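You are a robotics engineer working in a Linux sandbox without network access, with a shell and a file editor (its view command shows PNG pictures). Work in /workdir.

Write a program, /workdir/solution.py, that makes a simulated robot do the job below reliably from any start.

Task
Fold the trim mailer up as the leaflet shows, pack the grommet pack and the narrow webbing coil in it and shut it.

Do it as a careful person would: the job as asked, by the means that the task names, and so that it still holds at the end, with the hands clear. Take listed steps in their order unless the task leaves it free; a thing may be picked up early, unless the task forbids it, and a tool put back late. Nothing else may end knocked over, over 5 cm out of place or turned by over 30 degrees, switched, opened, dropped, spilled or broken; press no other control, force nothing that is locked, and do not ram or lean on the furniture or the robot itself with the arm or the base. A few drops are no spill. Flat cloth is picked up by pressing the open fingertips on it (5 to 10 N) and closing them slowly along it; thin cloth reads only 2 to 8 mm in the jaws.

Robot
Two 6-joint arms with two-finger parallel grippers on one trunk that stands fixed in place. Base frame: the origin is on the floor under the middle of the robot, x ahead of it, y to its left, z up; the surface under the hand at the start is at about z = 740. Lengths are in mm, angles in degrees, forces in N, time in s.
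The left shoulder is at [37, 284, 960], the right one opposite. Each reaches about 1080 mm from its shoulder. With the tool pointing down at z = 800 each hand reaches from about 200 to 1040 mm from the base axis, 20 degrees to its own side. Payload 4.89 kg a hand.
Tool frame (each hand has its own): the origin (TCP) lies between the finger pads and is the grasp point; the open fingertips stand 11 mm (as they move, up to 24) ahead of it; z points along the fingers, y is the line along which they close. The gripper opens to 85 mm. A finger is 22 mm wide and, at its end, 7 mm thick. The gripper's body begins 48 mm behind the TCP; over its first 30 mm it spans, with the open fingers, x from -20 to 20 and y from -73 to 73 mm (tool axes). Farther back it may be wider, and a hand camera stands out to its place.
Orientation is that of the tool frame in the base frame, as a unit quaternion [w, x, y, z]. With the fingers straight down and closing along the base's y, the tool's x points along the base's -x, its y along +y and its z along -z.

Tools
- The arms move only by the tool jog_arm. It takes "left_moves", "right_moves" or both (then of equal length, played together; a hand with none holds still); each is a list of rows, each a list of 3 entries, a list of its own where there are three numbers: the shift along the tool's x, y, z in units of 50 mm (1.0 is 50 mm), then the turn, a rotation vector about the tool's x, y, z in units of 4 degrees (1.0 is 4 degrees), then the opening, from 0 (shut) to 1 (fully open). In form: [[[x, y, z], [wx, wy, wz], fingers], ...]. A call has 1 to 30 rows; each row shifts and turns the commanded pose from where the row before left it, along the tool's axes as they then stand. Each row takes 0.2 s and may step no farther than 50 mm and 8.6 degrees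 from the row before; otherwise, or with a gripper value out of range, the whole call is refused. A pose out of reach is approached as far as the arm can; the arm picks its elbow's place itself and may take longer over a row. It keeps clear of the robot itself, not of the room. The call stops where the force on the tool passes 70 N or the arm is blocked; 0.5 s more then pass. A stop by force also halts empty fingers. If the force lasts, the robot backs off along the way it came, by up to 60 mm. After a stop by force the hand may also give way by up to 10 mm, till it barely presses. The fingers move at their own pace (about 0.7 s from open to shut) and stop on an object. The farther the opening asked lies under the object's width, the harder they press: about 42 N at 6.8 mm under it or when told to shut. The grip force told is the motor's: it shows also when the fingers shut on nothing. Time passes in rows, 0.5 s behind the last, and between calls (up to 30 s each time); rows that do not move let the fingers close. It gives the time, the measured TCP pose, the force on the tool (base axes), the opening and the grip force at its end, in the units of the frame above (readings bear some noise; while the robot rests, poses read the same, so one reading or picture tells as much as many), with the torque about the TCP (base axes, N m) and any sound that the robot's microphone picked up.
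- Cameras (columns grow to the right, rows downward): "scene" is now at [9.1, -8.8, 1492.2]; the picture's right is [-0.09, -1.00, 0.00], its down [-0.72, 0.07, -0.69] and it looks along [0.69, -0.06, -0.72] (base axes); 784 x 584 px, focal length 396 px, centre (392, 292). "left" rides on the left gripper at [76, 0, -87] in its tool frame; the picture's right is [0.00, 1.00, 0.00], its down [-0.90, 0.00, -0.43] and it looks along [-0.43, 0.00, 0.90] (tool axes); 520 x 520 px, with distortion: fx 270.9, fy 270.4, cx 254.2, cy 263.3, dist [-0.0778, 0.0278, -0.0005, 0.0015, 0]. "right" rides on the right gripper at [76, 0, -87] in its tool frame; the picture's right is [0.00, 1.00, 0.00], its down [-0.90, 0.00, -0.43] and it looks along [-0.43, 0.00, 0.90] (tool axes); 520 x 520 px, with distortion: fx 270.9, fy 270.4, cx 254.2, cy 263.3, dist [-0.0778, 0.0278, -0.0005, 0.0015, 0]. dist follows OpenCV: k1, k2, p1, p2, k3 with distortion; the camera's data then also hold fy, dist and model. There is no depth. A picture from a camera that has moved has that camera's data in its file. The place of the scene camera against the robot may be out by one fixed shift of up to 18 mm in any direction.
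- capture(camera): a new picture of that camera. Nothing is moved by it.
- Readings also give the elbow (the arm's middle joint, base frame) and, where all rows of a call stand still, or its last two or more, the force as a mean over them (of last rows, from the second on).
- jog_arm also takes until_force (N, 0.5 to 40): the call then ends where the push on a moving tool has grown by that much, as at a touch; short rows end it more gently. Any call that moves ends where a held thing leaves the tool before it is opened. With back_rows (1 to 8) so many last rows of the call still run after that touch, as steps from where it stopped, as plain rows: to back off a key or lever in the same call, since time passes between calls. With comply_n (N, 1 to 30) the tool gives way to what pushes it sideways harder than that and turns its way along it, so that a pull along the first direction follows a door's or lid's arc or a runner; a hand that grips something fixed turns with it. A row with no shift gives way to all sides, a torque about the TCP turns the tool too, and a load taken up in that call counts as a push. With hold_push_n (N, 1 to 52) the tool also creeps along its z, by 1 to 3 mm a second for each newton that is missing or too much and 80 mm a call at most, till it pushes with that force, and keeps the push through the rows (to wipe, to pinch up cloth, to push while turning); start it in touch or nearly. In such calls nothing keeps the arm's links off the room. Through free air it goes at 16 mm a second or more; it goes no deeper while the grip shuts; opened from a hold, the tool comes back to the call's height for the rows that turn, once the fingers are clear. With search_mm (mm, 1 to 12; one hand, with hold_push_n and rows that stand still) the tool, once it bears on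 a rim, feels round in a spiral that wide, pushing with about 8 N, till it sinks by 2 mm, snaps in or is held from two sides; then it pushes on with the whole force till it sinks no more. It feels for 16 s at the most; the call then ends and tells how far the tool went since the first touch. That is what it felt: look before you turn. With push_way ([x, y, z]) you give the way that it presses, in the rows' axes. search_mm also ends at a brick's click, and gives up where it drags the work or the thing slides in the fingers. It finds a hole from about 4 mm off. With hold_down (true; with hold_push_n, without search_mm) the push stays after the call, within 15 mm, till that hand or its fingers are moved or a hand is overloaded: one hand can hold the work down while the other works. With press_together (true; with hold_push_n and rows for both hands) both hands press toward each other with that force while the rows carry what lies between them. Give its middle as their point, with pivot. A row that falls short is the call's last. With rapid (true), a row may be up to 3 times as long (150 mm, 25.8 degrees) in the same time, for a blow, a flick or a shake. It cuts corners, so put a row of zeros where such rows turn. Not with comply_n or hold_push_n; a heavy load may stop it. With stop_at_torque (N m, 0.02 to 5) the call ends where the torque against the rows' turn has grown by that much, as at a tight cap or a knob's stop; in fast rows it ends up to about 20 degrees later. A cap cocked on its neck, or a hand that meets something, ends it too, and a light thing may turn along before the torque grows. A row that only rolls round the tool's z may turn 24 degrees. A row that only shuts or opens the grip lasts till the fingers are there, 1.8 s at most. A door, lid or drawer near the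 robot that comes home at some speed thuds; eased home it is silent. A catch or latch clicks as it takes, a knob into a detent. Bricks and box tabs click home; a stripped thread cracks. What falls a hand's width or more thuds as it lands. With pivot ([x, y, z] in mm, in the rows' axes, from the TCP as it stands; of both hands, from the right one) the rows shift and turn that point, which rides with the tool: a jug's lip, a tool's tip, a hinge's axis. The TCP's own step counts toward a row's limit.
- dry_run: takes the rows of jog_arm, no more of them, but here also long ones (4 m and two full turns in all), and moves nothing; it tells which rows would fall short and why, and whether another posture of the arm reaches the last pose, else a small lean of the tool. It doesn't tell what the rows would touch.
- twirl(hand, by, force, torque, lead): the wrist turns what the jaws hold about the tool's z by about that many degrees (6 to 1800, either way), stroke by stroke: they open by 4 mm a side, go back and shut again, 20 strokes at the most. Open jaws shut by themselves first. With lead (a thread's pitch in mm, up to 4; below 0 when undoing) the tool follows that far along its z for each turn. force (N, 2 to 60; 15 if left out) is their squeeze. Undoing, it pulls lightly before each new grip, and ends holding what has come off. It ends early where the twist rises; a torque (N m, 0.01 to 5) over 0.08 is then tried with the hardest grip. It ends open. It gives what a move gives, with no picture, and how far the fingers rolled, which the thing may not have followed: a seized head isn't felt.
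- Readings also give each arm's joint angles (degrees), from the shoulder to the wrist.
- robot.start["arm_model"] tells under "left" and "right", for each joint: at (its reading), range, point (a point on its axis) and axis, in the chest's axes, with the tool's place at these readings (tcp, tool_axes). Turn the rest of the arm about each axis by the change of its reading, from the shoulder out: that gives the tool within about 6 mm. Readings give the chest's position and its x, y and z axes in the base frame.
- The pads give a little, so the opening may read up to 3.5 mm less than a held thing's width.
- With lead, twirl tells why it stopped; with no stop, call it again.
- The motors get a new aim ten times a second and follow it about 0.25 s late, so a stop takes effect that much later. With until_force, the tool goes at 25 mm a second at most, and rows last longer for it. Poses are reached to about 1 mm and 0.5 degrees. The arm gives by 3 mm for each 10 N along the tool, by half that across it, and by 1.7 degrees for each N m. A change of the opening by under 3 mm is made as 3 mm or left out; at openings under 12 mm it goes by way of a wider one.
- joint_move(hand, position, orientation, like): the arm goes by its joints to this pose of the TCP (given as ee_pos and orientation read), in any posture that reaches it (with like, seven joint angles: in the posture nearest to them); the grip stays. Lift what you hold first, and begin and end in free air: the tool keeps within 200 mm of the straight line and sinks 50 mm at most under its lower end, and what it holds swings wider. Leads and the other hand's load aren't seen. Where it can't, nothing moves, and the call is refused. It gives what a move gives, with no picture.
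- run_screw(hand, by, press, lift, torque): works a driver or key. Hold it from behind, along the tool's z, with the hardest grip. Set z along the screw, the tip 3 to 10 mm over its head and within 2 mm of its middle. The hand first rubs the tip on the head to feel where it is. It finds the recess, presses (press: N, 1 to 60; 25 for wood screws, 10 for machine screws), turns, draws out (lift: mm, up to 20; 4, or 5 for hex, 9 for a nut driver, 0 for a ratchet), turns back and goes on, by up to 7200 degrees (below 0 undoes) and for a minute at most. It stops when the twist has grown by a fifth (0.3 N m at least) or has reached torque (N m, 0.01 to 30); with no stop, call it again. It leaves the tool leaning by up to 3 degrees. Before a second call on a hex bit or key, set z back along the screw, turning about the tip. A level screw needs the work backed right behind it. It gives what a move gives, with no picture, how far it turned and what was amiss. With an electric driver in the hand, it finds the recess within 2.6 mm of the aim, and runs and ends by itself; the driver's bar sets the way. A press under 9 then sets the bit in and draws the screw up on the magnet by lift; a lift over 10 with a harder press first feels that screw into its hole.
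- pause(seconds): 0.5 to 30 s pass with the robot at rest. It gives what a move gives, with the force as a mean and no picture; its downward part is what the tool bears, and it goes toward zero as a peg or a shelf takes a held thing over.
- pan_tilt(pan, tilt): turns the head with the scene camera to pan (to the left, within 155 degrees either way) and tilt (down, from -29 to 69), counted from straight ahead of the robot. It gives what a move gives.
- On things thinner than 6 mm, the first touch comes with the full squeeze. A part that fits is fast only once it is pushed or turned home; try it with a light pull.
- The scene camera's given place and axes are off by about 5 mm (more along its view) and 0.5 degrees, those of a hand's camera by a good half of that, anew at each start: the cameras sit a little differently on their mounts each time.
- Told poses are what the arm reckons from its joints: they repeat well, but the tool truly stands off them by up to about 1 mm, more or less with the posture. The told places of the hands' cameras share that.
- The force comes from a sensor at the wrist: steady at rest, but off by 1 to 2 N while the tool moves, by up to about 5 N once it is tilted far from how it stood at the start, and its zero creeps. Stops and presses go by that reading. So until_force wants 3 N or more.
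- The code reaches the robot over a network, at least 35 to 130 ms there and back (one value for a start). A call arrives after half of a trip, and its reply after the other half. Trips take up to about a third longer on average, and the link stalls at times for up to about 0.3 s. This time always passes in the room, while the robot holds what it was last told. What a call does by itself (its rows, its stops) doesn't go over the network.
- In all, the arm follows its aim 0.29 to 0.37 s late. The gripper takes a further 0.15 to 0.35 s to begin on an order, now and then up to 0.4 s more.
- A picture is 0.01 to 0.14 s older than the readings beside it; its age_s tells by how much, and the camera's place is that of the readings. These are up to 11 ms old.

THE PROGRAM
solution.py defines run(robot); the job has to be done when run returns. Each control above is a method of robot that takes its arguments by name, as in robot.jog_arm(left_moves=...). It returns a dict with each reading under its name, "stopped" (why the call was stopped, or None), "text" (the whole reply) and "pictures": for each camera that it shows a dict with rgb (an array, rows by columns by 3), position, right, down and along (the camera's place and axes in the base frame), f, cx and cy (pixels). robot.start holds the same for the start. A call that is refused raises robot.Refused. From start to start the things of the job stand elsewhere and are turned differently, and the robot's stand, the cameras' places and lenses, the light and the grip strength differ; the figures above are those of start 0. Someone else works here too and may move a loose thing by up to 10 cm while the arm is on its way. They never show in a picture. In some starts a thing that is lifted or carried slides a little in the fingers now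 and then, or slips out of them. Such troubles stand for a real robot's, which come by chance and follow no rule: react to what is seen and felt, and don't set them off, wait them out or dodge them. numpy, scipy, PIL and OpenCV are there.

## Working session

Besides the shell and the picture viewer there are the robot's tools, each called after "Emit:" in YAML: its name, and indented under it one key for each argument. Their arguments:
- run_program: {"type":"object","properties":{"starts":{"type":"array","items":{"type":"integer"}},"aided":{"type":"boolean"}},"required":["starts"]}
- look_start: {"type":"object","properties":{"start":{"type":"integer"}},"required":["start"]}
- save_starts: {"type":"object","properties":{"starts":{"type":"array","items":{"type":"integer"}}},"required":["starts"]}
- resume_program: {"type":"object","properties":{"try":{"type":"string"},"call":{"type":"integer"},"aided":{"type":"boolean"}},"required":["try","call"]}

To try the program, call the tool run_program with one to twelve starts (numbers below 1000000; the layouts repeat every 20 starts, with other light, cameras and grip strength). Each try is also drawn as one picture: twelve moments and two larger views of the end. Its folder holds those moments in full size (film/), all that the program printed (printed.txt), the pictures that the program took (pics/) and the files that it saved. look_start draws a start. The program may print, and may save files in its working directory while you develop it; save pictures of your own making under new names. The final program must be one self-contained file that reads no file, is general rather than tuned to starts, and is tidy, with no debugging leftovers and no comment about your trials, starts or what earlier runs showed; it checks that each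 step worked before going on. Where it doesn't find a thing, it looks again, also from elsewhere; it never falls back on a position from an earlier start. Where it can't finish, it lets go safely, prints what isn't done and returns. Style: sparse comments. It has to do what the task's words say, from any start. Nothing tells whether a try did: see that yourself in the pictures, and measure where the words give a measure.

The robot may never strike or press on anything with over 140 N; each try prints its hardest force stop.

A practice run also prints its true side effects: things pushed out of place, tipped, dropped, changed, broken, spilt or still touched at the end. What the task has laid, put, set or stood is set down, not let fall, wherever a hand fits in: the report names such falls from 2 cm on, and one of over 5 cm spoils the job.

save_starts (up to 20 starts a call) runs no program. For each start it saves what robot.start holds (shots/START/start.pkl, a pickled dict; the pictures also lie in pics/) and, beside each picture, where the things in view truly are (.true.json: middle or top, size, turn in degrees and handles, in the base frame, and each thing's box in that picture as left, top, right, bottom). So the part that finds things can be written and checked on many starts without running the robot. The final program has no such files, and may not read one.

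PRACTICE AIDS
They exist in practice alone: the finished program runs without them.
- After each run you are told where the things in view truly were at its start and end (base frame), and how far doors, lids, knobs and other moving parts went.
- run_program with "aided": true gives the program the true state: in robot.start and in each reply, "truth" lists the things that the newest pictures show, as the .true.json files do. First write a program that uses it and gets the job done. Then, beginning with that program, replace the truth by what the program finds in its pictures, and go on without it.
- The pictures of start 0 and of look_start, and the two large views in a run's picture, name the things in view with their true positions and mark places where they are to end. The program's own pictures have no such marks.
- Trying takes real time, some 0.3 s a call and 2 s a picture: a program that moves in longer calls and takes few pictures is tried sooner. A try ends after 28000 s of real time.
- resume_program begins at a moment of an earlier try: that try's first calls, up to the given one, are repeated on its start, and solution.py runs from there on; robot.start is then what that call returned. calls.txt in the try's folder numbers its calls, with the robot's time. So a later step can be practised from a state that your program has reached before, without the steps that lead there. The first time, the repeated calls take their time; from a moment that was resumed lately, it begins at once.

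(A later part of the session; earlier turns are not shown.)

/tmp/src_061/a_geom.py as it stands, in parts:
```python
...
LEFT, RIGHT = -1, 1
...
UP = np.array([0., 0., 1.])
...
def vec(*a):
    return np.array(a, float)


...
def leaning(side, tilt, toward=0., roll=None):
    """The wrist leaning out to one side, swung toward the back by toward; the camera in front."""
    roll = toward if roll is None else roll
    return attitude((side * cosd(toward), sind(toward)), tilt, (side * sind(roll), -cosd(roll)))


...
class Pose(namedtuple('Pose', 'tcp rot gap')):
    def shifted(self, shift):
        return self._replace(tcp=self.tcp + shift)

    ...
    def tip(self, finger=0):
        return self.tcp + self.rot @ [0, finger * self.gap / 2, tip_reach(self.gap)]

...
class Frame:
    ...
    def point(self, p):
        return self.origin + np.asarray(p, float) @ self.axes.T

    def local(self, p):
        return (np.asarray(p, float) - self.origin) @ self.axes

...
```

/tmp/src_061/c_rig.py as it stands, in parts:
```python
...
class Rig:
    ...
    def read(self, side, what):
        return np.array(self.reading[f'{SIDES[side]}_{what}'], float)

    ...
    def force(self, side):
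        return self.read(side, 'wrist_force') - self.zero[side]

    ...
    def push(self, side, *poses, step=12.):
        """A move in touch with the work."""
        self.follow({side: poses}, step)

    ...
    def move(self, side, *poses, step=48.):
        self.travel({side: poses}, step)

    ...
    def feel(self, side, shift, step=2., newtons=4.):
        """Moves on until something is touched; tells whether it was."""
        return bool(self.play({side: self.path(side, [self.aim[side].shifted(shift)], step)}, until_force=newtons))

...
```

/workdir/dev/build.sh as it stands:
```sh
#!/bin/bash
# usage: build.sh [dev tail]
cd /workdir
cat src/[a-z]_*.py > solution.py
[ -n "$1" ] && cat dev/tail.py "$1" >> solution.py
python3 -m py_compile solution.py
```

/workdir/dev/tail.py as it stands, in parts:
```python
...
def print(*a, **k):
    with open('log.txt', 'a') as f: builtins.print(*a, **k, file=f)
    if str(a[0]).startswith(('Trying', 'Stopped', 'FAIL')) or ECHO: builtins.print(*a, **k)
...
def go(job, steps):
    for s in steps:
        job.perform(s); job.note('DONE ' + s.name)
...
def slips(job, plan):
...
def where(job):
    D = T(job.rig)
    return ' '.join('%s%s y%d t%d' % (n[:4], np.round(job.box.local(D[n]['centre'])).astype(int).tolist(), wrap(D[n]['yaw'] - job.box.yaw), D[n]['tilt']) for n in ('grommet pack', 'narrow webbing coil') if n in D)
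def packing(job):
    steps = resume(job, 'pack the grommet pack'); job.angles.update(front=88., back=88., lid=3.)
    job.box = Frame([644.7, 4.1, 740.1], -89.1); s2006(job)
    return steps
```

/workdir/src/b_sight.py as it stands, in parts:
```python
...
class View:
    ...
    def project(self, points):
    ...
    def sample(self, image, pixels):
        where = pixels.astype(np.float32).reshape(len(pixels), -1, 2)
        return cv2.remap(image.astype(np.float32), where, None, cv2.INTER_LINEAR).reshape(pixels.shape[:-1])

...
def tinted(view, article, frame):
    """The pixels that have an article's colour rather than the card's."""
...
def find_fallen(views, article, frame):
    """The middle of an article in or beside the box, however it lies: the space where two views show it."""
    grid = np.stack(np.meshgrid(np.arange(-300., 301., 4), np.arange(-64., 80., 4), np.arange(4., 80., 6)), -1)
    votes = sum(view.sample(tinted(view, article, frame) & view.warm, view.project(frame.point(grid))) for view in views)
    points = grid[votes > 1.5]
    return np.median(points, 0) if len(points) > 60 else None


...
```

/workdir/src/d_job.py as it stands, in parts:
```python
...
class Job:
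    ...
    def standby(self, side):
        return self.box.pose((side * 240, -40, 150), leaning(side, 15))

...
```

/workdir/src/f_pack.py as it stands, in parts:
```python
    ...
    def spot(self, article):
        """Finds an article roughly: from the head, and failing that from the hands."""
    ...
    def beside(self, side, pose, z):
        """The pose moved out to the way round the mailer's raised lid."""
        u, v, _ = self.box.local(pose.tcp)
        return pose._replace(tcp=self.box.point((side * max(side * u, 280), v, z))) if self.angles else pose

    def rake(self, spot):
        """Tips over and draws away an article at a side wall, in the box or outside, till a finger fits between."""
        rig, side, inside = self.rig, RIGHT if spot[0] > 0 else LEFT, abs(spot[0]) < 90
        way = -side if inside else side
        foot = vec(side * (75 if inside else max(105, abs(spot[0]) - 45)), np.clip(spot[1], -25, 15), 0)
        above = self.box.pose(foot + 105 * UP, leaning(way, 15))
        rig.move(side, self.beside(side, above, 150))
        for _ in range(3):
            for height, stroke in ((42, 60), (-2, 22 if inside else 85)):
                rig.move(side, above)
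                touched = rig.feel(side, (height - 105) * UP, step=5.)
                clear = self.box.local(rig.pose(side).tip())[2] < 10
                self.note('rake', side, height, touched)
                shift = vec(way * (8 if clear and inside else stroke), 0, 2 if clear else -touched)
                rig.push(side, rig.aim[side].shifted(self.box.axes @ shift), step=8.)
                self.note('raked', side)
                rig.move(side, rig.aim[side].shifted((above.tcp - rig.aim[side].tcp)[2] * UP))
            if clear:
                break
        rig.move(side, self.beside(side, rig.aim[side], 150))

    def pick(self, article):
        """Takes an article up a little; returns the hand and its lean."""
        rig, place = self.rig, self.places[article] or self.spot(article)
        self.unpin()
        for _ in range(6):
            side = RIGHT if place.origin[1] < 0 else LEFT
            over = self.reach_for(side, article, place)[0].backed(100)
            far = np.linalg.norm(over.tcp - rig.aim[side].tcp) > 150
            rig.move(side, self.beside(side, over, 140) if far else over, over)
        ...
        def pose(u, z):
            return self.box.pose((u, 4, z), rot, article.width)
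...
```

```bash
cd /workdir && cat src/d_job.py src/g_shut.py src/h_run.py dev/tail.py dev/e1.py dev/pr.sh
```

```text
# ---------------------------------------------------------------- the job

OVERHANG = 42.
SETTLE = 8.
GRIP_Z = 7.5
PINCHES = 5.5, 2.5, 0., 0.
BLANK = np.vstack(list(outlines({}).values()))
NOOK = vec(141, 57, 0)

Step = namedtuple('Step', 'name action goal check', defaults=[None])


def rolled(angle):
    """The fingers straight down, the camera turned this far from the front toward the right."""
    return attitude(camera=(sind(angle), -cosd(angle)))


def in_reach(side, point, slack=0.):
    return np.hypot(point[0] - 60, point[1] + side * 420) < 880 + slack


class Job:
    def __init__(self, robot):
        self.rig = Rig(robot)
        self.box, self.bench, self.holder = Frame([700, 0, BENCH_Z], 0), None, None
        self.angles, self.level, self.views = {}, {}, {}
        self.places, self.packed = dict.fromkeys(ARTICLES), {}
        self.latched, self.seated = set(), set()

    def rest_pose(self, side):
        return Frame([430, 0, BENCH_Z], -90).pose((side * 450, 0, 270), rolled(0), OPEN)

    def mark_articles(self, view):
        for article, place in self.places.items():
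            self.places[article] = find_article(view, article, self.box, self.angles) or place

    def misfit(self, views, frame=None, angles=None):
        others = [place for place in self.places.values() if place]
        return max(misfit(view, frame or self.box, angles or self.angles, self.bench, others) for view in views)

    def depth(self, u=0., v=0.):
        """How far in from the front edge of the bench a point of the mailer is."""
        return self.bench.local(self.box.point((u, v, 0)))[1]

    def find_blank(self):
        rig = self.rig
        rig.travel({side: [self.rest_pose(side)] for side in SIDES})
        for pan, tilt in ((0, 46), (12, 50), (-12, 42)):
            rig.reading = rig.robot.pan_tilt(pan=pan, tilt=tilt)
            view = rig.look('scene')
            frame, score = search_card(view, self.box, {})
            if score > .6:
                self.box = fit_card([view], frame, {}, reaches=(6, 4, 3))[0]
                self.mark_articles(view)
                return view
        raise Failure('the blank was not found')

    def view_blank(self, roll, height):
        middle = self.box.point((0, 30, 0))
        over = Frame([min(middle[0], 740), np.clip(middle[1], -120, 120), middle[2]], -90)
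        self.rig.travel({side: [over.pose((side * 140, 0, height), attitude(
            (side, 0), 12, (side * sind(roll), -cosd(roll))))] for side in SIDES})
        return [self.rig.look(side) for side in SIDES]

    def survey_blank(self, calibrate=False):
        """Looks at the flat blank from above; its known outline can also true up the hand cameras."""
        for roll, height in ((-15, 190), (-15, 230), (20, 260)):
            views = self.view_blank(roll, height)
            frame, score = max((search_card(view, self.box, {}) for view in views), key=lambda found: found[1])
            if score > .4:
                self.box = frame
                views += self.view_blank(80, 170) if calibrate else []
                self.box, _, support = fit_card(views, frame, {}, calibrate=SIDES.values() if calibrate else ())
                for view in views:
                    self.bench = self.bench or find_bench_edge(view, self.box)
                self.note('surveyed', None, self.box.origin, round(self.box.yaw, 1), sum(support.values()), self.bench and round(self.misfit(views), 1))
                if self.bench and sum(support.values()) > 70 * len(views) and self.misfit(views) < 15:
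                    return
            self.find_blank()
        raise Failure('the blank was not seen clearly from above')

    def work_place(self):
        return Frame(self.bench.point((0, 113 - OVERHANG, 0)), self.bench.yaw)

    def blank_way(self, turn):
        """The blank's places as it turns and goes to the front edge, clear of the back of the bench."""
        def home(yaw):
            depths = (BLANK @ spin(UP, yaw - self.bench.yaw).T)[:, 1]
            return vec(0, min(-OVERHANG - depths.min(), BENCH_DEPTH - depths.max(), 135), 0)
        away = self.bench.local(self.box.origin) - home(self.box.yaw)
        count = int(max(abs(turn) / 6, np.linalg.norm(away) / 12, 2)) + 1
        return [Frame(self.bench.point(home(self.box.yaw + turn * t) + away * (1 - t) ** 2), self.box.yaw + turn * t)
                for t in np.linspace(0, 1, count + 1)]

    def plan_shift(self):
        """Picks two opposite nooks of the blank, one for each hand, and the way they can take it."""
        wanted, plans = wrap(self.bench.yaw - self.box.yaw), []
        for signs in ((1, 1, 0), (1, -1, 0), (-1, 1, 0), (-1, -1, 0)):
            nooks = {side: side * NOOK * signs for side in SIDES}
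            slant = wrap(self.box.yaw + 90 + np.degrees(np.arctan2(*nooks[RIGHT][1::-1])))
            turn = np.clip(slant + wanted, -72, 72) - slant
            way = self.blank_way(turn)
            if abs(slant) < 75 and abs(turn) > min(abs(wanted), 15) - 1e-3 and all(
                    in_reach(side, place.point(nooks[side] * 1.15)) for side in SIDES for place in way):
                plans.append((abs(turn) - abs(slant + turn / 2) / 100, nooks, way, turn))
        return max(plans, key=lambda plan: plan[0])[1:] if plans else None

    def touch_down(self, side, pose, *before):
        self.rig.move(side, *before, pose.shifted(6 * UP))
        if not self.rig.feel(side, -14 * UP):
            raise Failure('the fingers touched nothing where they were to press')

    def draw_nearer(self):
        """Slides the blank toward the robot under a fingertip."""
        rig, side = self.rig, RIGHT if self.box.origin[1] < 0 else LEFT
        pose = Frame(self.box.origin, -90).pose((0, 0, CARD), attitude((0, -1), 25))
        rig.move(-side, self.rest_pose(-side))
        self.touch_down(side, pose, pose.shifted(60 * UP))
        rig.bear(side, -9 * UP, tries=1)
        way = self.work_place().origin - self.box.origin
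        pull = unit(way) * min(1.5 * np.linalg.norm(way), 110)
        rig.push(side, rig.aim[side].shifted(pull), step=10.)
        rig.move(side, rig.aim[side].shifted(40 * UP))
        self.box = Frame(self.box.origin + .6 * pull, self.box.yaw)

    def shift_blank(self, nooks, way, turn):
        """Steers the blank between two fingertips set on the bench beside it."""
        rig = self.rig
        quarter = round(wrap(self.bench.yaw - self.box.yaw - turn / 2) / 90)
        half = vec(11, 7, 0) if quarter % 2 else vec(7, 11, 0)

        def pose(side, place, play, z):
            tip = nooks[side] + np.sign(nooks[side]) * (half + play)
            return place.pose(tip + (z - place.origin[2]) * UP, rolled(90 * quarter))
        z = self.box.origin[2]
        rig.travel({side: [pose(side, way[0], 8, z + height) for height in (70, 7)] for side in SIDES})
        if self.misfit([rig.look(side) for side in SIDES]) > 8:
            return rig.travel({side: [rig.aim[side].shifted(60 * UP)] for side in SIDES})
        for side in SIDES:
            on_bench = self.bench.local(rig.aim[side].tip())[1] > 10
            if side not in self.level and on_bench and rig.feel(side, -14 * UP):
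                self.level[side] = rig.pose(side).tip()[2]
        if not self.level:
            raise Failure('the bench top was not felt')
        self.bench.origin[2] = z = min(self.level.values())
        low = {side: min(self.level.get(side, z), z + 1.5) + .5 for side in SIDES}
        rig.play({side: rig.path(side, [pose(side, way[0], 8, low[side])]
                                 + [pose(side, place, 1.5, low[side]) for place in way], 50.) for side in SIDES})
        rig.travel({side: [pose(side, way[-1], 4, z + height) for height in (2, 40)] for side in SIDES})
        self.box = Frame([*way[-1].origin[:2], z], way[-1].yaw)

    def lined_up(self):
        off = self.work_place().local(self.box.origin)
        return self.level and abs(off[0]) < 20 and abs(off[1]) < 8 and abs(wrap(self.box.yaw - self.bench.yaw)) < 3

    def line_up(self):
        """Brings the blank square to the front edge of the bench, its front wall overhanging."""
        scene, rough = self.find_blank(), self.box
        self.survey_blank(calibrate=True)
        self.state()
        if np.linalg.norm(self.box.origin - rough.origin) < 45:
            scene.mount[:3] += (self.box.origin - rough.origin) @ scene.axes
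            self.mark_articles(scene)
        for _ in range(14):
            if self.clear_way(self.blank_way(wrap(self.bench.yaw - self.box.yaw))):
                self.survey_blank()
            elif self.lined_up():
                return
            else:
                plan = self.plan_shift()
                self.shift_blank(*plan) if plan else self.draw_nearer()
                self.survey_blank(calibrate=self.lined_up())
        raise Failure('the blank could not be lined up')

    def standby(self, side):
        return self.box.pose((side * 240, -40, 150), leaning(side, 15))

    def stand_by(self):
        """Takes the hands that hold nothing to where they see the mailer; returns which they are."""
        free = [side for side in SIDES if side != self.holder]
        goals = {side: [self.standby(side)] for side in free
                 if np.linalg.norm(self.rig.aim[side].tcp - self.standby(side).tcp) > 15}
        if goals:
            self.rig.travel(goals)
        return free

    def withdraw(self):
        """Sets down or lets go of what the hands hold and backs them away, from any pose."""
        rig = self.rig
        for side in sorted(SIDES, key=lambda side: side == self.holder):
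            rig.aim[side] = rig.pose(side)
            if rig.read(side, 'gripper_force') > 5 and rig.width(side) > 2:
                if rig.width(side) > 45:
                    rig.feel(side, -150 * UP, step=5., newtons=6.)
                rig.grip(side, min(rig.width(side) + 16, OPEN))
            lifted = rig.aim[side].shifted(15 * UP * (side == self.holder))
            if np.linalg.norm(lifted.tcp - self.standby(side).tcp) > 30 and self.box.local(lifted.tcp)[2] < 260:
                rig.play({side: rig.path(side, [lifted, lifted.backed(90), lifted.backed(90).shifted(60 * UP)], 30.)})
        self.holder = None

    def fit(self, views, frame, angles, loose=()):
        hinged = ['front', 'back'] if 'front' in angles else ['back', 'lid']
        if ('outer', LEFT) in angles:
            hinged = ['lid'] if angles['lid'] < 75 else []
        loose = [name for name in angles if name in hinged or name in loose]
        frame, angles, support = fit_card(views, frame, angles, loose)
        seen = sum(support.values()) > 25 * len(views)
        self.note('fit', None, frame.origin[:2], round(frame.yaw, 1), {k: round(angles[k]) for k in loose}, sum(support.values()), [round(self.misfit([v], frame, angles), 1) for v in views])
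        return self.misfit(views, frame, angles) if seen else np.inf, frame, angles

    def locate(self, goal=None, in_doubt=False):
        """Finds the mailer anew, and how far the creases named in goal have come toward it."""
        goal = goal or {}
        shapes = [{**self.angles, **{name: share * angle + (1 - share) * self.angles.get(name, 0.)
                                     for name, angle in goal.items()}} for share in np.linspace(1, 0, 8 if goal else 1)]
        for tolerance in (7, 12, 25):
            self.views = {side: self.rig.look(side) for side in self.stand_by()}
            views, scene = list(self.views.values()), self.rig.look('scene')
            best = self.fit(views, self.box, shapes[0])
            self.dump(views + [scene], *best[1:])
            if best[0] > 7 or in_doubt:
                places = [search_card(scene, self.box, shapes[k], range(-45, 46, 3))[0] for k in (0, -1)]
                for frame in [self.box, *places]:
                    shape = min(shapes, key=lambda angles: self.misfit(views, frame, angles))
                    other = self.fit(views, frame, shape, () if shape is shapes[0] else goal)
                    best = other if other[0] < .7 * best[0] - 1 else best
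            if best[0] < tolerance:
                _, self.box, self.angles = best
                return self.mark_articles(scene)
            self.unpin()
        raise Failure('the mailer was not seen in a shape that it could have')

    # ------------------------------------------------------------ shutting

    def on_tuck(self, side, bend=0., gap=0.):
        """The jaws on the tuck flap from its free edge, the flap bent over this far."""
        angles = {**self.angles, 'lid': -bend / 14, 'tuck': bend}
        point, turn = spot_on('tuck', (side * 25, TUCK_V + 16), angles)
        upright = attitude((side, 0), 15, (side, 0))
        return self.box.pose(point, turn @ spin((1, 0, 0), -90) @ upright, 3.)._replace(gap=gap)

    def take_tuck(self, side):
        rig, pose = self.rig, self.on_tuck(side, gap=45.)
        rig.move(side, pose.backed(50).shifted(self.box.axes @ vec(side * 90, -60, 0)), pose.backed(50), pose)
        if not 1.2 < rig.grip(side, 0) < 6:
            raise Failure('the tuck flap was not gripped')
        self.note('tuck taken', side, rig.width(side))

    def leave_tuck(self, side):
        self.rig.grip(side, 45)
        self.rig.move(side, self.rig.aim[side].backed(50))

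    def fold_wing(self, side):
        """Sweeps a wing round while the other hand steadies the lid."""
        rig, wing = self.rig, ('wing', side)

        def pose(angle, press=0.):
            rot = leaning(side, 55, np.interp(angle, (0, 90), (15, -20)))
            return self.at_face(wing, (side * 119, 182), {wing: angle}, rot, press=press)
        self.take_tuck(-side)
        rig.move(side, pose(0, -22).backed(70), pose(0, -22))
        rig.push(side, *map(pose, sweep(0, 162, 15)), step=20.)
        rig.wait(3)
        self.note('wing', side)
        rig.push(side, *map(pose, sweep(162, 70, 20)), step=25.)
        rig.move(side, self.standby(side))
        self.leave_tuck(-side)
        rig.move(-side, rig.aim[-side].shifted(self.box.axes @ vec(-side * 110, -50, 0)), self.standby(-side))

    def bend_tuck(self, side):
        """Creases the tuck flap only so far that it keeps the spring which holds the lid shut."""
        rig = self.rig
        self.take_tuck(side)
        rig.push(side, *[self.on_tuck(side, a) for a in sweep(0, 72, 8)], step=30.)
        rig.wait(4)
        self.note('tuck bent', side)
        rig.push(side, *[self.on_tuck(side, a) for a in sweep(72, 40, 8)], step=30.)
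        self.leave_tuck(side)
        self.angles['tuck'] = 39.

    def steering(self, side, lid, tuck):
        """The front fingertip on the tuck flap's face; with the flap bent right over, the rear one meets the lid."""
        rot = attitude((0, -1), np.interp(lid, (0, 55, 75), (-15, 4, 22)), (side, 0))
        give = np.interp(lid, (0, 40), (0, 5))
        return self.at_face('tuck', (0, TUCK_V + 25), {'lid': lid, 'tuck': tuck}, rot, 39., -np.sign(rot[1, 1]), give)

    def on_lid(self, side, lid):
        """The rear fingertip on the lid, the front one drawing clear as the lid goes down."""
        rot = attitude((0, -1), np.interp(lid, (73, 78, 90), (18, 1, -12)), (side, 0))
        gap = np.interp(lid, (73, 78), (39, 58))
        return self.at_face('lid', (0, TUCK_V - 46), {'lid': lid}, rot, gap, np.sign(rot[1, 1]), 1.)

    def steer_tuck(self, side):
        """Lowers the lid with the tuck flap bent so far over that it enters behind the front wall."""
        rig, lid, rest = self.rig, float(np.clip(self.angles['lid'] - 2, 0, 52)), self.angles['tuck']
        leg = [(lid, rest), *[(a, max(b, rest)) for a, b in ((15, rest + 20), (40, 94)) if a > lid + 8], (55, 118)]
        start = self.steering(side, lid, rest)
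        rig.move(side, start.shifted(70 * UP), start.shifted(12 * UP))
        rig.push(side, *[self.steering(side, a, np.interp(a, *zip(*leg)))
                         for a in np.r_[np.linspace(lid, 55, 19), sweep(55, 74, 3)]], step=8.)
        self.note('steered', side, rig.width(side))
        rig.push(side, *[self.on_lid(side, a) for a in sweep(73, 78, 1)], step=3.)
        self.note('freed', side)

    def shut(self, side):
        """One hand pins the box by the top of a side wall, clear of the wing, and the other works the lid."""
        rig, rot = self.rig, leaning(-side, 58)
        self.hold(-side, self.box.pose((-side * 91, 8, RIM_Z), rot, 26., side * np.sign(rot[0, 1])), 17., 40.)
        if self.angles.get('tuck', 0.) < 20:
            self.bend_tuck(side)
        if self.angles['lid'] < 72:
            self.steer_tuck(side)
        else:
            rig.move(side, self.on_lid(side, 78).shifted(70 * UP), self.on_lid(side, 78).shifted(15 * UP))
        rig.push(side, *[self.on_lid(side, a) for a in sweep(78, 93, 2)], step=5.)
        rig.wait(2)
        self.note('down', side, rig.clicks)
        rig.move(side, rig.aim[side].shifted(60 * UP), self.standby(side))
        self.unpin()

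    def is_shut(self):
        if self.angles['lid'] > 75:
            self.note('lid', None, [round(self.misfit(self.views.values(), angles={**self.angles, 'lid': a}), 1) for a in (90, 88, 83, 76)])
            self.angles['lid'] = min((88., 83., 76.), key=lambda angle: self.misfit(
                self.views.values(), angles={**self.angles, 'lid': angle}) - angle / 10)
        return self.angles['lid'] > 85

    # ------------------------------------------------------------ the whole job

    def stands(self, crease, angle):
        """Whether a crease was seen to keep its angle; ears and wings mostly show against other card."""
        if self.angles[crease] < angle - 13:
            return False
        if crease[0] in ('front ear', 'back ear', 'wing'):
            self.note('relief', None, crease, round(float(relief(self.views[crease[1]], self.box, self.angles, crease)), 2))
            return relief(self.views[crease[1]], self.box, self.angles, crease) > .6
        return True

    def plan(self):
        """The steps in the leaflet's order."""
        def ears(side):
            return [Step(f'fold the {SIDES[side]} {wall} ear', partial(self.fold_ear, side, wall),
                         {(wall + ' ear', side): 90.}) for wall in ('back', 'front')]
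        return [
            Step('line the blank up', self.line_up, {}),
            Step('lift the back wall', self.lift_back, {'back': 62., 'lid': 0.}),
            Step('crease the back wall', self.crease_back, {'back': 83.}),
            Step('raise the front wall', self.raise_front, {'front': 83.}),
            *ears(RIGHT),
            Step('draw the mailer to the edge', partial(self.draw_to_edge, LEFT), {}, self.at_brink),
            *ears(LEFT),
            Step('square the walls', partial(self.square_walls, LEFT), {'front': 85., 'back': 85.}),
            *[Step(f'roll the {SIDES[side]} wall', partial(self.fold_side, side),
                   {(name, side): 90. for name in ('outer', 'top', 'inner')}, partial(self.is_seated, side))
              for side in SIDES],
            Step('set the box back', partial(self.slide_back, RIGHT), {}, lambda: self.depth() > 75),
            *[Step(f'pack the {article.name}', partial(self.pack, article), {}, partial(self.is_packed, article))
              for article in ARTICLES],
            *[Step(f'fold the {SIDES[side]} wing', partial(self.fold_wing, side), {('wing', side): 90.})
              for side in SIDES],
            Step('shut the lid', partial(self.shut, LEFT), {'lid': 90., 'tuck': 90.}, self.is_shut),
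        ]

    def perform(self, step):
        """Does a step, looks at what came of it, and does it again if need be."""
        for _ in range(4):
            try:
                if self.views and ('outer', RIGHT) not in self.angles:
                    while self.clear_way(margin=8.):
                        self.locate()
                step.action()
            except Failure as trouble:
                print(f'Trying to {step.name}: {trouble}.')
                self.withdraw()
                if not self.views:
                    continue
                self.locate(step.goal, in_doubt=True)
            else:
                self.locate(step.goal)
            if step.check() if step.check else all(self.stands(*crease) for crease in step.goal.items()):
                return
        raise Failure(f'four tries to {step.name} were in vain')


def run(robot):
    job = Job(robot)
    steps = job.plan()
    try:
        while steps:
            job.perform(steps[0])
            job.note('DONE ' + steps[0].name)
            steps.pop(0)
    except (Failure, robot.Refused) as trouble:
        print(f'Stopped: {trouble}. Not done: {", ".join(step.name for step in steps)}.')
        job.withdraw()


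import time, builtins
def print(*a, **k):
    with open('log.txt', 'a') as f: builtins.print(*a, **k, file=f)
    if str(a[0]).startswith(('Trying', 'Stopped', 'FAIL')) or ECHO: builtins.print(*a, **k)
ECHO = False
np.set_printoptions(suppress=True, precision=1, linewidth=170)
SHORT = {'left': 'L', 'right': 'R', 'front': 'F', 'back': 'B', 'outer': 'o', 'inner': 'i', 'wall': '', 'top': 't', 'ear': 'e', 'lid': 'lid', 'wing': 'wg', 'flap': ''}
def T(rig): return {t['name']: t for t in rig.reading.get('truth') or []}
def tr(rig, tag='', side=None, F=None):
    D = T(rig)
    s = ' '.join(''.join(SHORT.get(w, w) for w in n.split()[2:]) + '=%d' % round(t['now']) for n, t in sorted(D.items()) if 'now' in t and abs(t['now']) > 1.4)
    m = D.get('trim mailer')
    m = '%s y%d%s' % (','.join('%d' % a for a in m['centre'][:2]), m['yaw'], ' t%d' % m['tilt'] if m['tilt'] else '') if m else ''
    s += ''.join(' %s%d,%d,%d' % (n[0], *D[n]['centre']) for n in ('grommet pack', 'narrow webbing coil') if n in D and tag.startswith(('surv', 'over', 'DONE', 'carr', 'set', 'down')))
    ax = F.axes if F else np.eye(3)
    f = ' '.join('%s(%s)' % ('LR'[k > 0], ','.join('%.0f' % a for a in rig.force(k) @ ax)) for k in SIDES)
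    snd = [l for l in rig.reading['text'].split('\n') if 'sound' in l.lower() or 'click' in l.lower()]
    print('%5.1f %s | %s | %s | %s' % (rig.reading['time_s'], tag, s, m, f), (F.local(rig.pose(side).tip()) if F else rig.pose(side).tcp) if side else '', snd or '', rig.reading['stopped'] and rig.reading['stopped'][:50] or '')
def true_frame(rig, z=740.):
    m = T(rig)['trim mailer']
    return Frame([*m['centre'][:2], z], m['yaw'])
Job.note = lambda self, tag='', side=None, *more: tr(self.rig, tag + ''.join(' %s' % (m,) for m in more), side, self.box)
def state(job):
    print('STATE job.box = Frame(%s, %.2f); job.bench = Frame(%s, %.2f); job.level = %s' % (np.round(job.box.origin, 1).tolist(), job.box.yaw, np.round(job.bench.origin, 1).tolist(), job.bench.yaw, {k: round(float(v), 1) for k, v in job.level.items()}), '; job.rig.mounts.update({%s})' % ', '.join('%r: vec(*%s)' % (k, np.round(v, 2).tolist()) for k, v in job.rig.mounts.items() if v.any()))
def guarded(f):
    def run(robot):
        global ECHO; ECHO = True
        job = Job(robot)
        try: f(job, job.rig)
        except Failure as e: print('FAILURE', e); job.note('fail')
    return run
def s10(job):
    job.box = Frame([638.9, 0.4, 739.9], -90.30); job.bench = Frame([555.1, 0.0, 739.9], -89.52); job.level = {-1: 740.1, 1: 739.9} ; job.rig.mounts.update({'left': vec(*[0.49, 0.46, 4.65, -0.14, 0.16, 0.29]), 'right': vec(*[1.42, -1.44, 2.16, -0.2, -0.14, -0.12])})
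def need(rig, name, lo):
    t = T(rig).get('trim mailer ' + name)
    if t and t['now'] < lo: raise Failure('%s only %.0f' % (name, t['now']))
BOXED = {'back':89,'front':89,**{(w+' ear',s):90 for w in('front','back') for s in SIDES},**{(n,s):90 for n in('outer','top','inner') for s in SIDES}}
import pickle
COUNT = [0]
def dump(self, views, frame, angles):
    COUNT[0] += 1
    D = T(self.rig)
    pickle.dump(dict(t=self.rig.reading['time_s'], views=[(v.name, v.mount.copy(), v.rgb.astype(np.uint8), v.place, v.axes, v.focal, v.centre, v.dist) for v in views], frame=(frame.origin, frame.yaw), prior=(self.box.origin, self.box.yaw), angles=dict(angles), expect=dict(self.angles), truth=D), open('loc%03d.pkl' % self.rig.reading['time_s'], 'wb'))
Job.dump = dump
def items(rig):
    D = T(rig)
    return ' '.join('%s%s y%d t%d' % (n[:4], [int(a) for a in D[n]['centre']], D[n]['yaw'], D[n]['tilt']) for n in ('grommet pack', 'narrow webbing coil') if n in D)
def s29(job):
    job.box = Frame([592.8, 2.5, 739.4], -88.7); job.bench = Frame([554.3, 0.0, 739.4], -89.59); job.level = {-1: 739.7, 1: 739.4}
    job.rig.mounts.update({'scene': vec(*[2.06, -8.19, 7.93, 0.0, 0.0, 0.0]), 'left': vec(*[-1.29, -0.52, 7.6, -0.0, 0.41, -0.34]), 'right': vec(*[0.68, -1.57, 1.97, -0.23, 0.13, -0.37])})
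def fine(job, tag, side):
    D = T(job.rig); w = SIDES[side]
    g = lambda n: D.get('trim mailer ' + n, {}).get('now', -1)
    print('%5.1f %-10s o%.1f t%.1f i%.1f sum%.1f B%.1f F%.1f e%.0f/%.0f w%.1f' % (job.rig.reading['time_s'], tag, g(w + ' outer wall'), g(w + ' wall top'), g(w + ' inner wall'), g(w + ' outer wall') + g(w + ' wall top') + g(w + ' inner wall'), g('back wall'), g('front wall'), g(w + ' back ear'), g(w + ' front ear'), job.rig.width(side)),
          job.rig.force(side) @ job.box.axes, job.box.local(job.rig.pose(side).tip()), 'clicks', job.rig.clicks, (job.rig.reading['stopped'] or '')[:30])
Job.state = state
def resume(job, name):
    steps = job.plan()
    k = [s.name for s in steps].index(name)
    for s in steps[:k]: job.angles.update(s.goal)
    return steps[k:]
def go(job, steps):
    for s in steps:
        job.perform(s); job.note('DONE ' + s.name)
def sroll(job):
    t = round(job.rig.reading['time_s'])
    o, y, f = {261: ([583., 2., 738.7], -90.8, (-1, 0, 2)), 269: ([589.3, 2.4, 739.7], -89.6, (1, 0, 2)), 351: ([590.3, 1.8, 739.3], -88.8, (0, 0, 2))}[t]
    job.box = Frame(o, y); job.bench = Frame([553, 0, o[2]], -90)
    resume(job, 'roll the left wall'); job.holder = RIGHT
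    job.rig.aim[LEFT] = job.rolling(LEFT, 90, 150); job.rig.zero[LEFT] = job.rig.read(LEFT, 'wrist_force') - job.box.axes @ vec(*f)
def margin(side, pose):
    S = vec(60, -side * 420, 960); z = pose.rot[:, 2]; W = pose.tcp - 242 * z - S
    r = np.hypot(*W[:2]); phi = np.arctan2(W[1], W[0]) - OFFSIGN[side] * np.arcsin(min(134 / r, 1))
    e, a2 = vec(np.cos(phi), np.sin(phi), 0), vec(-np.sin(phi), np.cos(phi), 0)
    a5 = unit(np.cross(z, a2)); p = W - 99.3 * a5
    return 817 - np.hypot(p @ e, p[2])
OFFSIGN = {1: 1, -1: 1}
_play = Rig.play
def play(self, paths, **o):
    for side, path in paths.items():
        m = min(margin(side, p) for p in path)
        if m < 35: print('margin', side, round(m))
    r = _play(self, paths, **o)
    if 'out of reach' in self.reading['text']: print('FAIL reach', [l for l in self.reading['text'].split('\n') if 'out of reach' in l][0][-110:])
    return r
Rig.play = play
def s2006(job):
    job.rig.mounts['scene'][:] = [-13.71, -9.1, 8.8, 0.0, 0.0, 0.0]
    job.rig.mounts.update({'left': vec(*[-4.53, 0.86, 5.02, -0.04, 0.32, -0.38]), 'right': vec(*[-1.06, 0.01, 1.24, 0.02, 0.06, -0.23])}); job.bench = Frame([551.2, 0, 740.], -89.95)
    job.places = {ARTICLES[0]: Frame([725, -352, 740], -121), ARTICLES[1]: Frame([827, 286, 740], 0)}
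    job.views = {LEFT: job.rig.look(LEFT)}
def slips(job, plan):
    rig, real = job.rig, job.carry
    def carry(side, article, *poses, step=35.):
        if step != 35. or not plan: return real(side, article, *poses, step=step)
        spec = plan.pop(0)
        if spec is None: return real(side, article, *poses, step=step)
        u0, dv = spec if isinstance(spec, tuple) else (spec, 0)
        poses = [p._replace(gap=0.) for p in poses]
        for k in range(len(poses)):
            start = poses[k - 1] if k else rig.aim[side]
            hit = [p for p in glide(start, poses[k], 2.) if side * job.box.local(p.tip())[0] <= u0]
            if hit: break
        rig.play({side: rig.path(side, [*poses[:k], hit[0].shifted(job.box.axes @ vec(0, dv, 0))], 35.)})
        rig.grip(side, article.width + 14); rig.grip(side, 0); rig.tare(side)
        print('SLIP at', u0, where(job))
        return False
    job.carry = carry
def where(job):
    D = T(job.rig)
    return ' '.join('%s%s y%d t%d' % (n[:4], np.round(job.box.local(D[n]['centre'])).astype(int).tolist(), wrap(D[n]['yaw'] - job.box.yaw), D[n]['tilt']) for n in ('grommet pack', 'narrow webbing coil') if n in D)
def packing(job):
    steps = resume(job, 'pack the grommet pack'); job.angles.update(front=88., back=88., lid=3.)
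    job.box = Frame([644.7, 4.1, 740.1], -89.1); s2006(job)
    return steps
@guarded
def run(job, rig):
    global ECHO
    steps = packing(job); job.note = lambda *a: None
    slips(job, [72, 108])
    for s in steps[:2]:
        s.action(); job.locate(); print(where(job), [find_packed(job.views.values(), a, job.box) for a in ARTICLES], job.places)
#!/bin/bash
# pr.sh RUN [grep pattern]
sed -E 's/ ?[LR][BF]e=(88|89|90|91|92)//g; s/ ?[LR][iot]=(8[6-9]|9[0-4])//g; s/\| ([0-9]+),(-?[0-9]+) y/| \1,\2 y/; s/stopped in row [0-9]+ \(.*/STOP/; s/ [LR]\(-?[01],-?[01],-?[01]\)//g' /workdir/runs/$1*/log.txt | grep -E "${2:-.}" | cut -c1-190
```

```bash
cd /workdir && python3 - <<'P'
import re
p='src/b_sight.py'; s=open(p).read()
s=s.replace("""    votes = sum(view.sample(tinted(view, article, frame) & view.warm, view.project(frame.point(grid))) for view in views)
    points = grid[votes > 1.5]
""","""    votes = [view.sample(tinted(view, article, frame) & view.warm, view.project(frame.point(grid))) for view in views]
    points = grid[sum(votes) > 1.5]
""")
open(p,'w').write(s)
P
cat > dev/e1.py <<'P'
@guarded
def run(job, rig):
    steps = packing(job)
    note = job.note
    def n2(tag='', side=None, *more):
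        if tag.startswith(('rake', 'fallen', 'over', 'DONE', 'packed', 'down')):
            print('%5.1f' % rig.reading['time_s'], tag, *more, job.box.local(rig.pose(side).tip()) if side else '', rig.force(side) if side else '', where(job))
    job.note = n2
    slips(job, [None, 108])
    go(job, steps[:2])
P
dev/build.sh dev/e1.py
```

```text
(no output)
```

Emit:
resume_program:
  try: "073_start2006"
  call: 237
  aided: true

```text
start 2006: the program ran to its end; ended at 1486 s after 638 calls; force stops 0; side effects: to webbing was dropped, not set down; narrow webbing coil was let fall 8 cm into its place; picture: runs/075_start2006/film.png
truly, at the start (base frame, mm): trim mailer middle [683.0, 57.0, 741.0], turned -96.0 degrees; grommet pack middle [725.0, -352.0, 748.0], turned -121.0 degrees; trim mailer inside top [687.0, 57.0, 743.0], turned -96.0 degrees; narrow webbing coil middle [827.0, 286.0, 748.0], turned 138.0 degrees; trim mailer left inner wall middle [702.0, 243.0, 741.0], turned to 0.0 degrees (shut 90.0, open 0.0); trim mailer left wall top middle [699.0, 211.0, 741.0], turned to 0.0 degrees (shut 90.0, open 0.0); trim mailer left outer wall middle [695.0, 179.0, 741.0], turned to -0.0 degrees (shut 90.0, open 0.0); trim mailer left back ear middle [778.0, 163.0, 741.0], turned to 0.0 degrees (shut 90.0, open 0.0); trim mailer left front ear middle [611.0, 180.0, 741.0], turned to -0.0 degrees (shut 90.0, open 0.0); trim mailer right front ear middle [588.0, -49.0, 741.0], turned to -0.0 degrees (shut 90.0, open 0.0); trim mailer right inner wall middle [665.0, -129.0, 741.0], turned to 0.0 degrees (shut 90.0, open 0.0); trim mailer right wall top middle [668.0, -97.0, 741.0], turned to 0.0 degrees (shut 90.0, open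 0.0); trim mailer left lid wing middle [863.0, 143.0, 741.0], turned to 0.0 degrees (shut 90.0, open 0.0); trim mailer right outer wall middle [671.0, -65.0, 741.0], turned to -0.0 degrees (shut 90.0, open 0.0); trim mailer back wall middle [768.0, 48.0, 741.0], turned to -0.0 degrees (shut 90.0, open 0.0); trim mailer front wall middle [598.0, 65.0, 741.0], turned to 0.0 degrees (shut 90.0, open 0.0)
truly, at the end (base frame, mm): trim mailer middle [646.0, -1.0, 741.0], turned -90.0 degrees; grommet pack middle [649.0, -39.0, 751.0], turned -88.0 degrees; trim mailer inside top [650.0, -1.0, 743.0], turned -90.0 degrees; narrow webbing coil middle [647.0, 154.0, 748.0], turned -147.0 degrees; trim mailer right lid wing middle [700.0, -104.0, 855.0], turned to 4.1 degrees (shut 90.0, open 0.0); trim mailer left lid wing middle [700.0, 103.0, 855.0], turned to 0.8 degrees (shut 90.0, open 0.0); trim mailer right wall top middle [646.0, -91.0, 799.0], turned to 92.0 degrees (shut 90.0, open 0.0); trim mailer left wall top middle [645.0, 89.0, 799.0], turned to 91.6 degrees (shut 90.0, open 0.0); trim mailer right outer wall middle [646.0, -94.0, 771.0], turned to 89.5 degrees (shut 90.0, open 0.0); trim mailer right inner wall middle [646.0, -87.0, 771.0], turned to 87.2 degrees (shut 90.0, open 0.0); trim mailer left outer wall middle [645.0, 93.0, 771.0], turned to 89.5 degrees (shut 90.0, open 0.0); trim mailer left inner wall middle [645.0, 86.0, 771.0], turned to 87.7 degrees (shut 90.0, open 0.0); trim mailer right back ear middle [678.0, -91.0, 769.0], turned to 89.5 degrees (shut 90.0, open 0.0); trim mailer left back ear middle [677.0, 90.0, 769.0], turned to 89.5 degrees (shut 90.0, open 0.0); trim mailer tuck flap middle [700.0, -1.0, 935.0], turned to -0.0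 degrees (shut 90.0, open 0.0); trim mailer lid middle [701.0, 0.0, 854.0], turned to 0.8 degrees (shut 90.0, open 0.0)
truly, parts that move: trim mailer left inner wall turns from 90 (shut) to 0 (open) degrees: 0 at the start, 0 to 87.7 on the way, 87.7 at the end; trim mailer left wall top turns from 90 (shut) to 0 (open) degrees: 0 at the start, 0 to 92.5 on the way, 91.6 at the end; trim mailer left outer wall turns from 90 (shut) to 0 (open) degrees: -0 at the start, -0 to 89.5 on the way, 89.5 at the end; trim mailer left back ear turns from 90 (shut) to 0 (open) degrees: 0 at the start, 0 to 89.5 on the way, 89.5 at the end; trim mailer left front ear turns from 90 (shut) to 0 (open) degrees: -0 at the start, -0 to 89.5 on the way, 89.5 at the end; trim mailer right front ear turns from 90 (shut) to 0 (open) degrees: -0 at the start, -0 to -0 on the way, -0 at the end; trim mailer right inner wall turns from 90 (shut) to 0 (open) degrees: 0 at the start, 0 to 87.2 on the way, 87.2 at the end; trim mailer right wall top turns from 90 (shut) to 0 (open) degrees: 0 at the start, 0 to 92.1 on the way, 92 at the end
rr[-155, 3, 8] y-57 t180
1395.4 rake 42 False [-106.9    2.9   41.6] [-0.3  0.1  1.3] grom[38, 2, 11] y1 t0 narr[-155, 3, 8] y-57 t180
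1397.6 raked [-167.4    3.    41. ] [ 0.  -0.5 -0.5] grom[38, 2, 11] y1 t0 narr[-155, 3, 8] y-57 t180
1403.4 rake -2 True [-107.6    3.3   41.5] [-0.2 -0.4  0.3] grom[38, 2, 11] y1 t0 narr[-155, 3, 8] y-57 t180
1406.3 raked [-193.2    3.4   40.3] [-0.1 -0.3 -0.2] grom[38, 2, 11] y1 t0 narr[-155, 3, 8] y-57 t180
1411.8 rake 42 False [-107.8    3.4   41.7] [-0.6  0.  -0.1] grom[38, 2, 11] y1 t0 narr[-155, 3, 8] y-57 t180
1414.1 raked [-167.6    3.4   41.5] [-0.4 -0.3 -0.2] grom[38, 2, 11] y1 t0 narr[-155, 3, 8] y-57 t180
1420.0 rake -2 True [-108.3    3.4   40.5] [-0.2 -0.8  1.1] grom[38, 2, 11] y1 t0 narr[-155, 3, 8] y-57 t180
1422.9 raked [-192.7    2.6   40. ] [-0.1 -0.7  0.1] grom[38, 2, 11] y1 t0 narr[-155, 3, 8] y-57 t180
1429.1 over webbing coil [648.  153.  740.1] (array([647. , 152. , 740.1]), 0) [-167.6  -26.9  111.3] [0. 0. 0.] grom[38, 2, 11] y1 t0 narr[-155, 3, 8] y-57 t180
1437.0 rake 42 False [-108.5    3.3   42. ] [-0.1  0.4 -0.6] grom[38, 2, 11] y1 t0 narr[-155, 3, 8] y-57 t180
1440.2 raked [-167.6    2.9   41.9] [ 0.2 -0.1 -0.8] grom[38, 2, 11] y1 t0 narr[-155, 3, 8] y-57 t180
1446.0 rake -2 True [-107.2    3.5   40.8] [0.2 0.4 1. ] grom[38, 2, 11] y1 t0 narr[-155, 3, 8] y-57 t180
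1448.9 raked [-192.1    2.2   39.8] [-0.3 -0.2  0.1] grom[38, 2, 11] y1 t0 narr[-155, 3, 8] y-57 t180
1454.3 rake 42 False [-107.4    3.    42.3] [-0.2 -0.3  0.6] grom[38, 2, 11] y1 t0 narr[-155, 3, 8] y-57 t180
1456.6 raked [-167.1    2.5   41.1] [-0.5 -0.1  0.3] grom[38, 2, 11] y1 t0 narr[-155, 3, 8] y-57 t180
1462.4 rake -2 True [-106.7    3.2   41.4] [ 0.1 -0.1  0.7] grom[38, 2, 11] y1 t0 narr[-155, 3, 8] y-57 t180
1465.3 raked [-191.9    3.3   39.8] [-0.3  0.3 -0.3] grom[38, 2, 11] y1 t0 narr[-155, 3, 8] y-57 t180
1470.8 rake 42 False [-107.     2.6   42.5] [-0.5  0.   0.6] grom[38, 2, 11] y1 t0 narr[-155, 3, 8] y-57 t180
1473.1 raked [-166.     2.4   42.8] [-0.3 -0.9  0.7] grom[38, 2, 11] y1 t0 narr[-155, 3, 8] y-57 t180
1479.0 rake -2 True [-108.1    3.8   40.6] [ 0.1 -0.1 -0.1] grom[38, 2, 11] y1 t0 narr[-155, 3, 8] y-57 t180
1481.8 raked [-193.2    2.5   39.6] [ 0.6 -0.5 -0.6] grom[38, 2, 11] y1 t0 narr[-155, 3, 8] y-57 t180
Trying to pack the webbing coil: the webbing coil could not be picked up.
1485.0 packed None   grom[38, 3, 11] y1 t0 narr[-155, 3, 8] y-57 t180
FAILURE four tries to pack the webbing coil were in vain
```

```bash
cd /workdir && python3 - <<'P'
p='src/f_pack.py'; s=open(p).read()
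a=s.index('    def rake(self'); b=s.index('    def pick(self')
s=s[:a]+'''    def rake(self, spot):
        """Tips over and draws away an article that has come to rest at a side wall, in the box or outside."""
        rig, wall, inside = self.rig, RIGHT if spot[0] > 0 else LEFT, abs(spot[0]) < 90
        side = -wall if inside else wall
        foot = vec(wall * (71 if inside else max(111, abs(spot[0]) - 50)), np.clip(spot[1], -10, 15), 0)
        above = self.box.pose(foot + 105 * UP, leaning(side, 35, -25, 0))
        rig.move(side, self.beside(side, above, 150), above)
        touched = rig.feel(side, (-70 if inside else -98) * UP, step=5.)
        self.note('rake', side, touched)
        rig.push(side, rig.aim[side].shifted(self.box.axes @ vec(side * (45 if inside else 75), 0, -touched)), step=8.)
        self.note('raked', side)
        rig.move(side, rig.aim[side].shifted(70 * UP), self.standby(side))

'''+s[b:]
open(p,'w').write(s)
P
cat >> dev/tail.py <<'P'
def sliptest(job, plan, count):
    rig, steps, n = job.rig, packing(job), [0]
    def n2(tag='', side=None, *more):
        if tag.startswith(('rake', 'fallen', 'DONE', 'packed')):
            print('%5.1f' % rig.reading['time_s'], tag, *more, job.box.local(rig.pose(side).tip()) if side else '', rig.force(side) if side else '', where(job))
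            n[0] += tag == 'rake'
            if n[0] > 5: raise SystemError('too many')
    job.note = n2
    slips(job, plan)
    go(job, steps[:count])
P
cat > dev/e1.py <<'P'
@guarded
def run(job, rig):
    sliptest(job, [105, None, 108], 2)
P
dev/build.sh dev/e1.py
```

```text
(no output)
```

Emit:
resume_program:
  try: "073_start2006"
  call: 237
  aided: true

```text
start 2006: the program ran to its end; ended at 505 s after 89 calls; force stops 0; side effects: none; picture: runs/076_start2006/film.png
truly, at the start (base frame, mm): trim mailer middle [683.0, 57.0, 741.0], turned -96.0 degrees; grommet pack middle [725.0, -352.0, 748.0], turned -121.0 degrees; trim mailer inside top [687.0, 57.0, 743.0], turned -96.0 degrees; narrow webbing coil middle [827.0, 286.0, 748.0], turned 138.0 degrees; trim mailer left inner wall middle [702.0, 243.0, 741.0], turned to 0.0 degrees (shut 90.0, open 0.0); trim mailer left wall top middle [699.0, 211.0, 741.0], turned to 0.0 degrees (shut 90.0, open 0.0); trim mailer left outer wall middle [695.0, 179.0, 741.0], turned to -0.0 degrees (shut 90.0, open 0.0); trim mailer left back ear middle [778.0, 163.0, 741.0], turned to 0.0 degrees (shut 90.0, open 0.0); trim mailer left front ear middle [611.0, 180.0, 741.0], turned to -0.0 degrees (shut 90.0, open 0.0); trim mailer right front ear middle [588.0, -49.0, 741.0], turned to -0.0 degrees (shut 90.0, open 0.0); trim mailer right inner wall middle [665.0, -129.0, 741.0], turned to 0.0 degrees (shut 90.0, open 0.0); trim mailer right wall top middle [668.0, -97.0, 741.0], turned to 0.0 degrees (shut 90.0, open 0.0); trim mailer left lid wing middle [863.0, 143.0, 741.0], turned to 0.0 degrees (shut 90.0, open 0.0); trim mailer right outer wall middle [671.0, -65.0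, 741.0], turned to -0.0 degrees (shut 90.0, open 0.0); trim mailer back wall middle [768.0, 48.0, 741.0], turned to -0.0 degrees (shut 90.0, open 0.0); trim mailer front wall middle [598.0, 65.0, 741.0], turned to 0.0 degrees (shut 90.0, open 0.0)
truly, at the end (base frame, mm): trim mailer middle [643.0, 10.0, 741.0], turned -91.0 degrees; grommet pack middle [646.0, -29.0, 751.0], turned 89.0 degrees; trim mailer inside top [647.0, 10.0, 743.0], turned -91.0 degrees; narrow webbing coil middle [647.0, 48.0, 751.0], turned -136.0 degrees; trim mailer right lid wing middle [698.0, -94.0, 855.0], turned to 4.2 degrees (shut 90.0, open 0.0); trim mailer left lid wing middle [702.0, 112.0, 855.0], turned to 0.0 degrees (shut 90.0, open 0.0); trim mailer right wall top middle [642.0, -81.0, 799.0], turned to 92.1 degrees (shut 90.0, open 0.0); trim mailer left wall top middle [644.0, 100.0, 799.0], turned to 92.5 degrees (shut 90.0, open 0.0); trim mailer right outer wall middle [642.0, -84.0, 771.0], turned to 89.5 degrees (shut 90.0, open 0.0); trim mailer left outer wall middle [644.0, 103.0, 771.0], turned to 89.5 degrees (shut 90.0, open 0.0); trim mailer right inner wall middle [642.0, -77.0, 771.0], turned to 87.2 degrees (shut 90.0, open 0.0); trim mailer left inner wall middle [644.0, 96.0, 771.0], turned to 86.8 degrees (shut 90.0, open 0.0); trim mailer right back ear middle [674.0, -81.0, 769.0], turned to 89.5 degrees (shut 90.0, open 0.0); trim mailer left back ear middle [676.0, 99.0, 769.0], turned to 89.5 degrees (shut 90.0, open 0.0); trim mailer tuck flap middle [701.0, 9.0, 935.0], turned to -0.0 degrees (shut 90.0, open 0.0); trim mailer lid middle [700.0, 9.0, 854.0], turned to 0.2 degrees (shut 90.0, open 0.0)
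truly, parts that move: trim mailer left inner wall turns from 90 (shut) to 0 (open) degrees: 0 at the start, 0 to 86.8 on the way, 86.8 at the end; trim mailer left wall top turns from 90 (shut) to 0 (open) degrees: 0 at the start, 0 to 92.5 on the way, 92.5 at the end; trim mailer left outer wall turns from 90 (shut) to 0 (open) degrees: -0 at the start, -0 to 89.5 on the way, 89.5 at the end; trim mailer left back ear turns from 90 (shut) to 0 (open) degrees: 0 at the start, 0 to 89.5 on the way, 89.5 at the end; trim mailer left front ear turns from 90 (shut) to 0 (open) degrees: -0 at the start, -0 to 89.5 on the way, 89.5 at the end; trim mailer right front ear turns from 90 (shut) to 0 (open) degrees: -0 at the start, -0 to 89.5 on the way, 89.5 at the end; trim mailer right inner wall turns from 90 (shut) to 0 (open) degrees: 0 at the start, 0 to 87.2 on the way, 87.2 at the end; trim mailer right wall top turns from 90 (shut) to 0 (open) degrees: 0 at the start, 0 to 92.1 on the way, 92.1 at the end
SLIP at 105 grom[152, 6, 8] y178 t180 narr[-279, 187, 8] y-132 t0
408.0 fallen [160.   4.  22.]   grom[158, 11, 8] y179 t180 narr[-278, 181, 8] y-131 t0
408.0 packed None   grom[158, 11, 8] y179 t180 narr[-278, 181, 8] y-131 t0
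418.4 rake False [109.4  12.1   7.6] [-0.3 -0.2  0.4] grom[158, 11, 8] y179 t180 narr[-278, 181, 8] y-131 t0
421.1 raked [184.7  12.3   6.9] [-0.2  1.   0.8] grom[232, 14, 8] y-175 t180 narr[-278, 181, 8] y-131 t0
444.7 packed [32.  7.]   grom[37, 3, 11] y-179 t180 narr[-278, 181, 8] y-131 t0
444.7 DONE pack the grommet pack   grom[37, 3, 11] y-179 t180 narr[-278, 181, 8] y-131 t0
SLIP at 108 grom[37, 3, 11] y-179 t180 narr[-146, 6, 8] y-62 t180
467.3 fallen [-148.    0.   22.]   grom[37, 3, 11] y-179 t180 narr[-146, 7, 8] y-62 t180
467.3 packed None   grom[37, 3, 11] y-179 t180 narr[-146, 7, 8] y-62 t180
479.0 rake True [-110.9    6.5   17.9] [0.9 0.4 1.4] grom[37, 3, 11] y-179 t180 narr[-146, 7, 8] y-62 t180
481.6 raked [-184.3    6.7   18.2] [ 0.5 -1.5  2.9] grom[37, 3, 11] y-179 t180 narr[-218, 7, 8] y-62 t180
505.1 packed [-27.  -3.]   grom[39, 3, 11] y179 t180 narr[-38, 3, 11] y-45 t180
505.1 DONE pack the webbing coil   grom[39, 3, 11] y179 t180 narr[-38, 3, 11] y-45 t180
```

```bash
cd /workdir && cat > dev/e1.py <<'P'
@guarded
def run(job, rig):
    sliptest(job, [130, 118, 88, 120, 97, 84], 2)
P
dev/build.sh dev/e1.py
```

```text
(no output)
```

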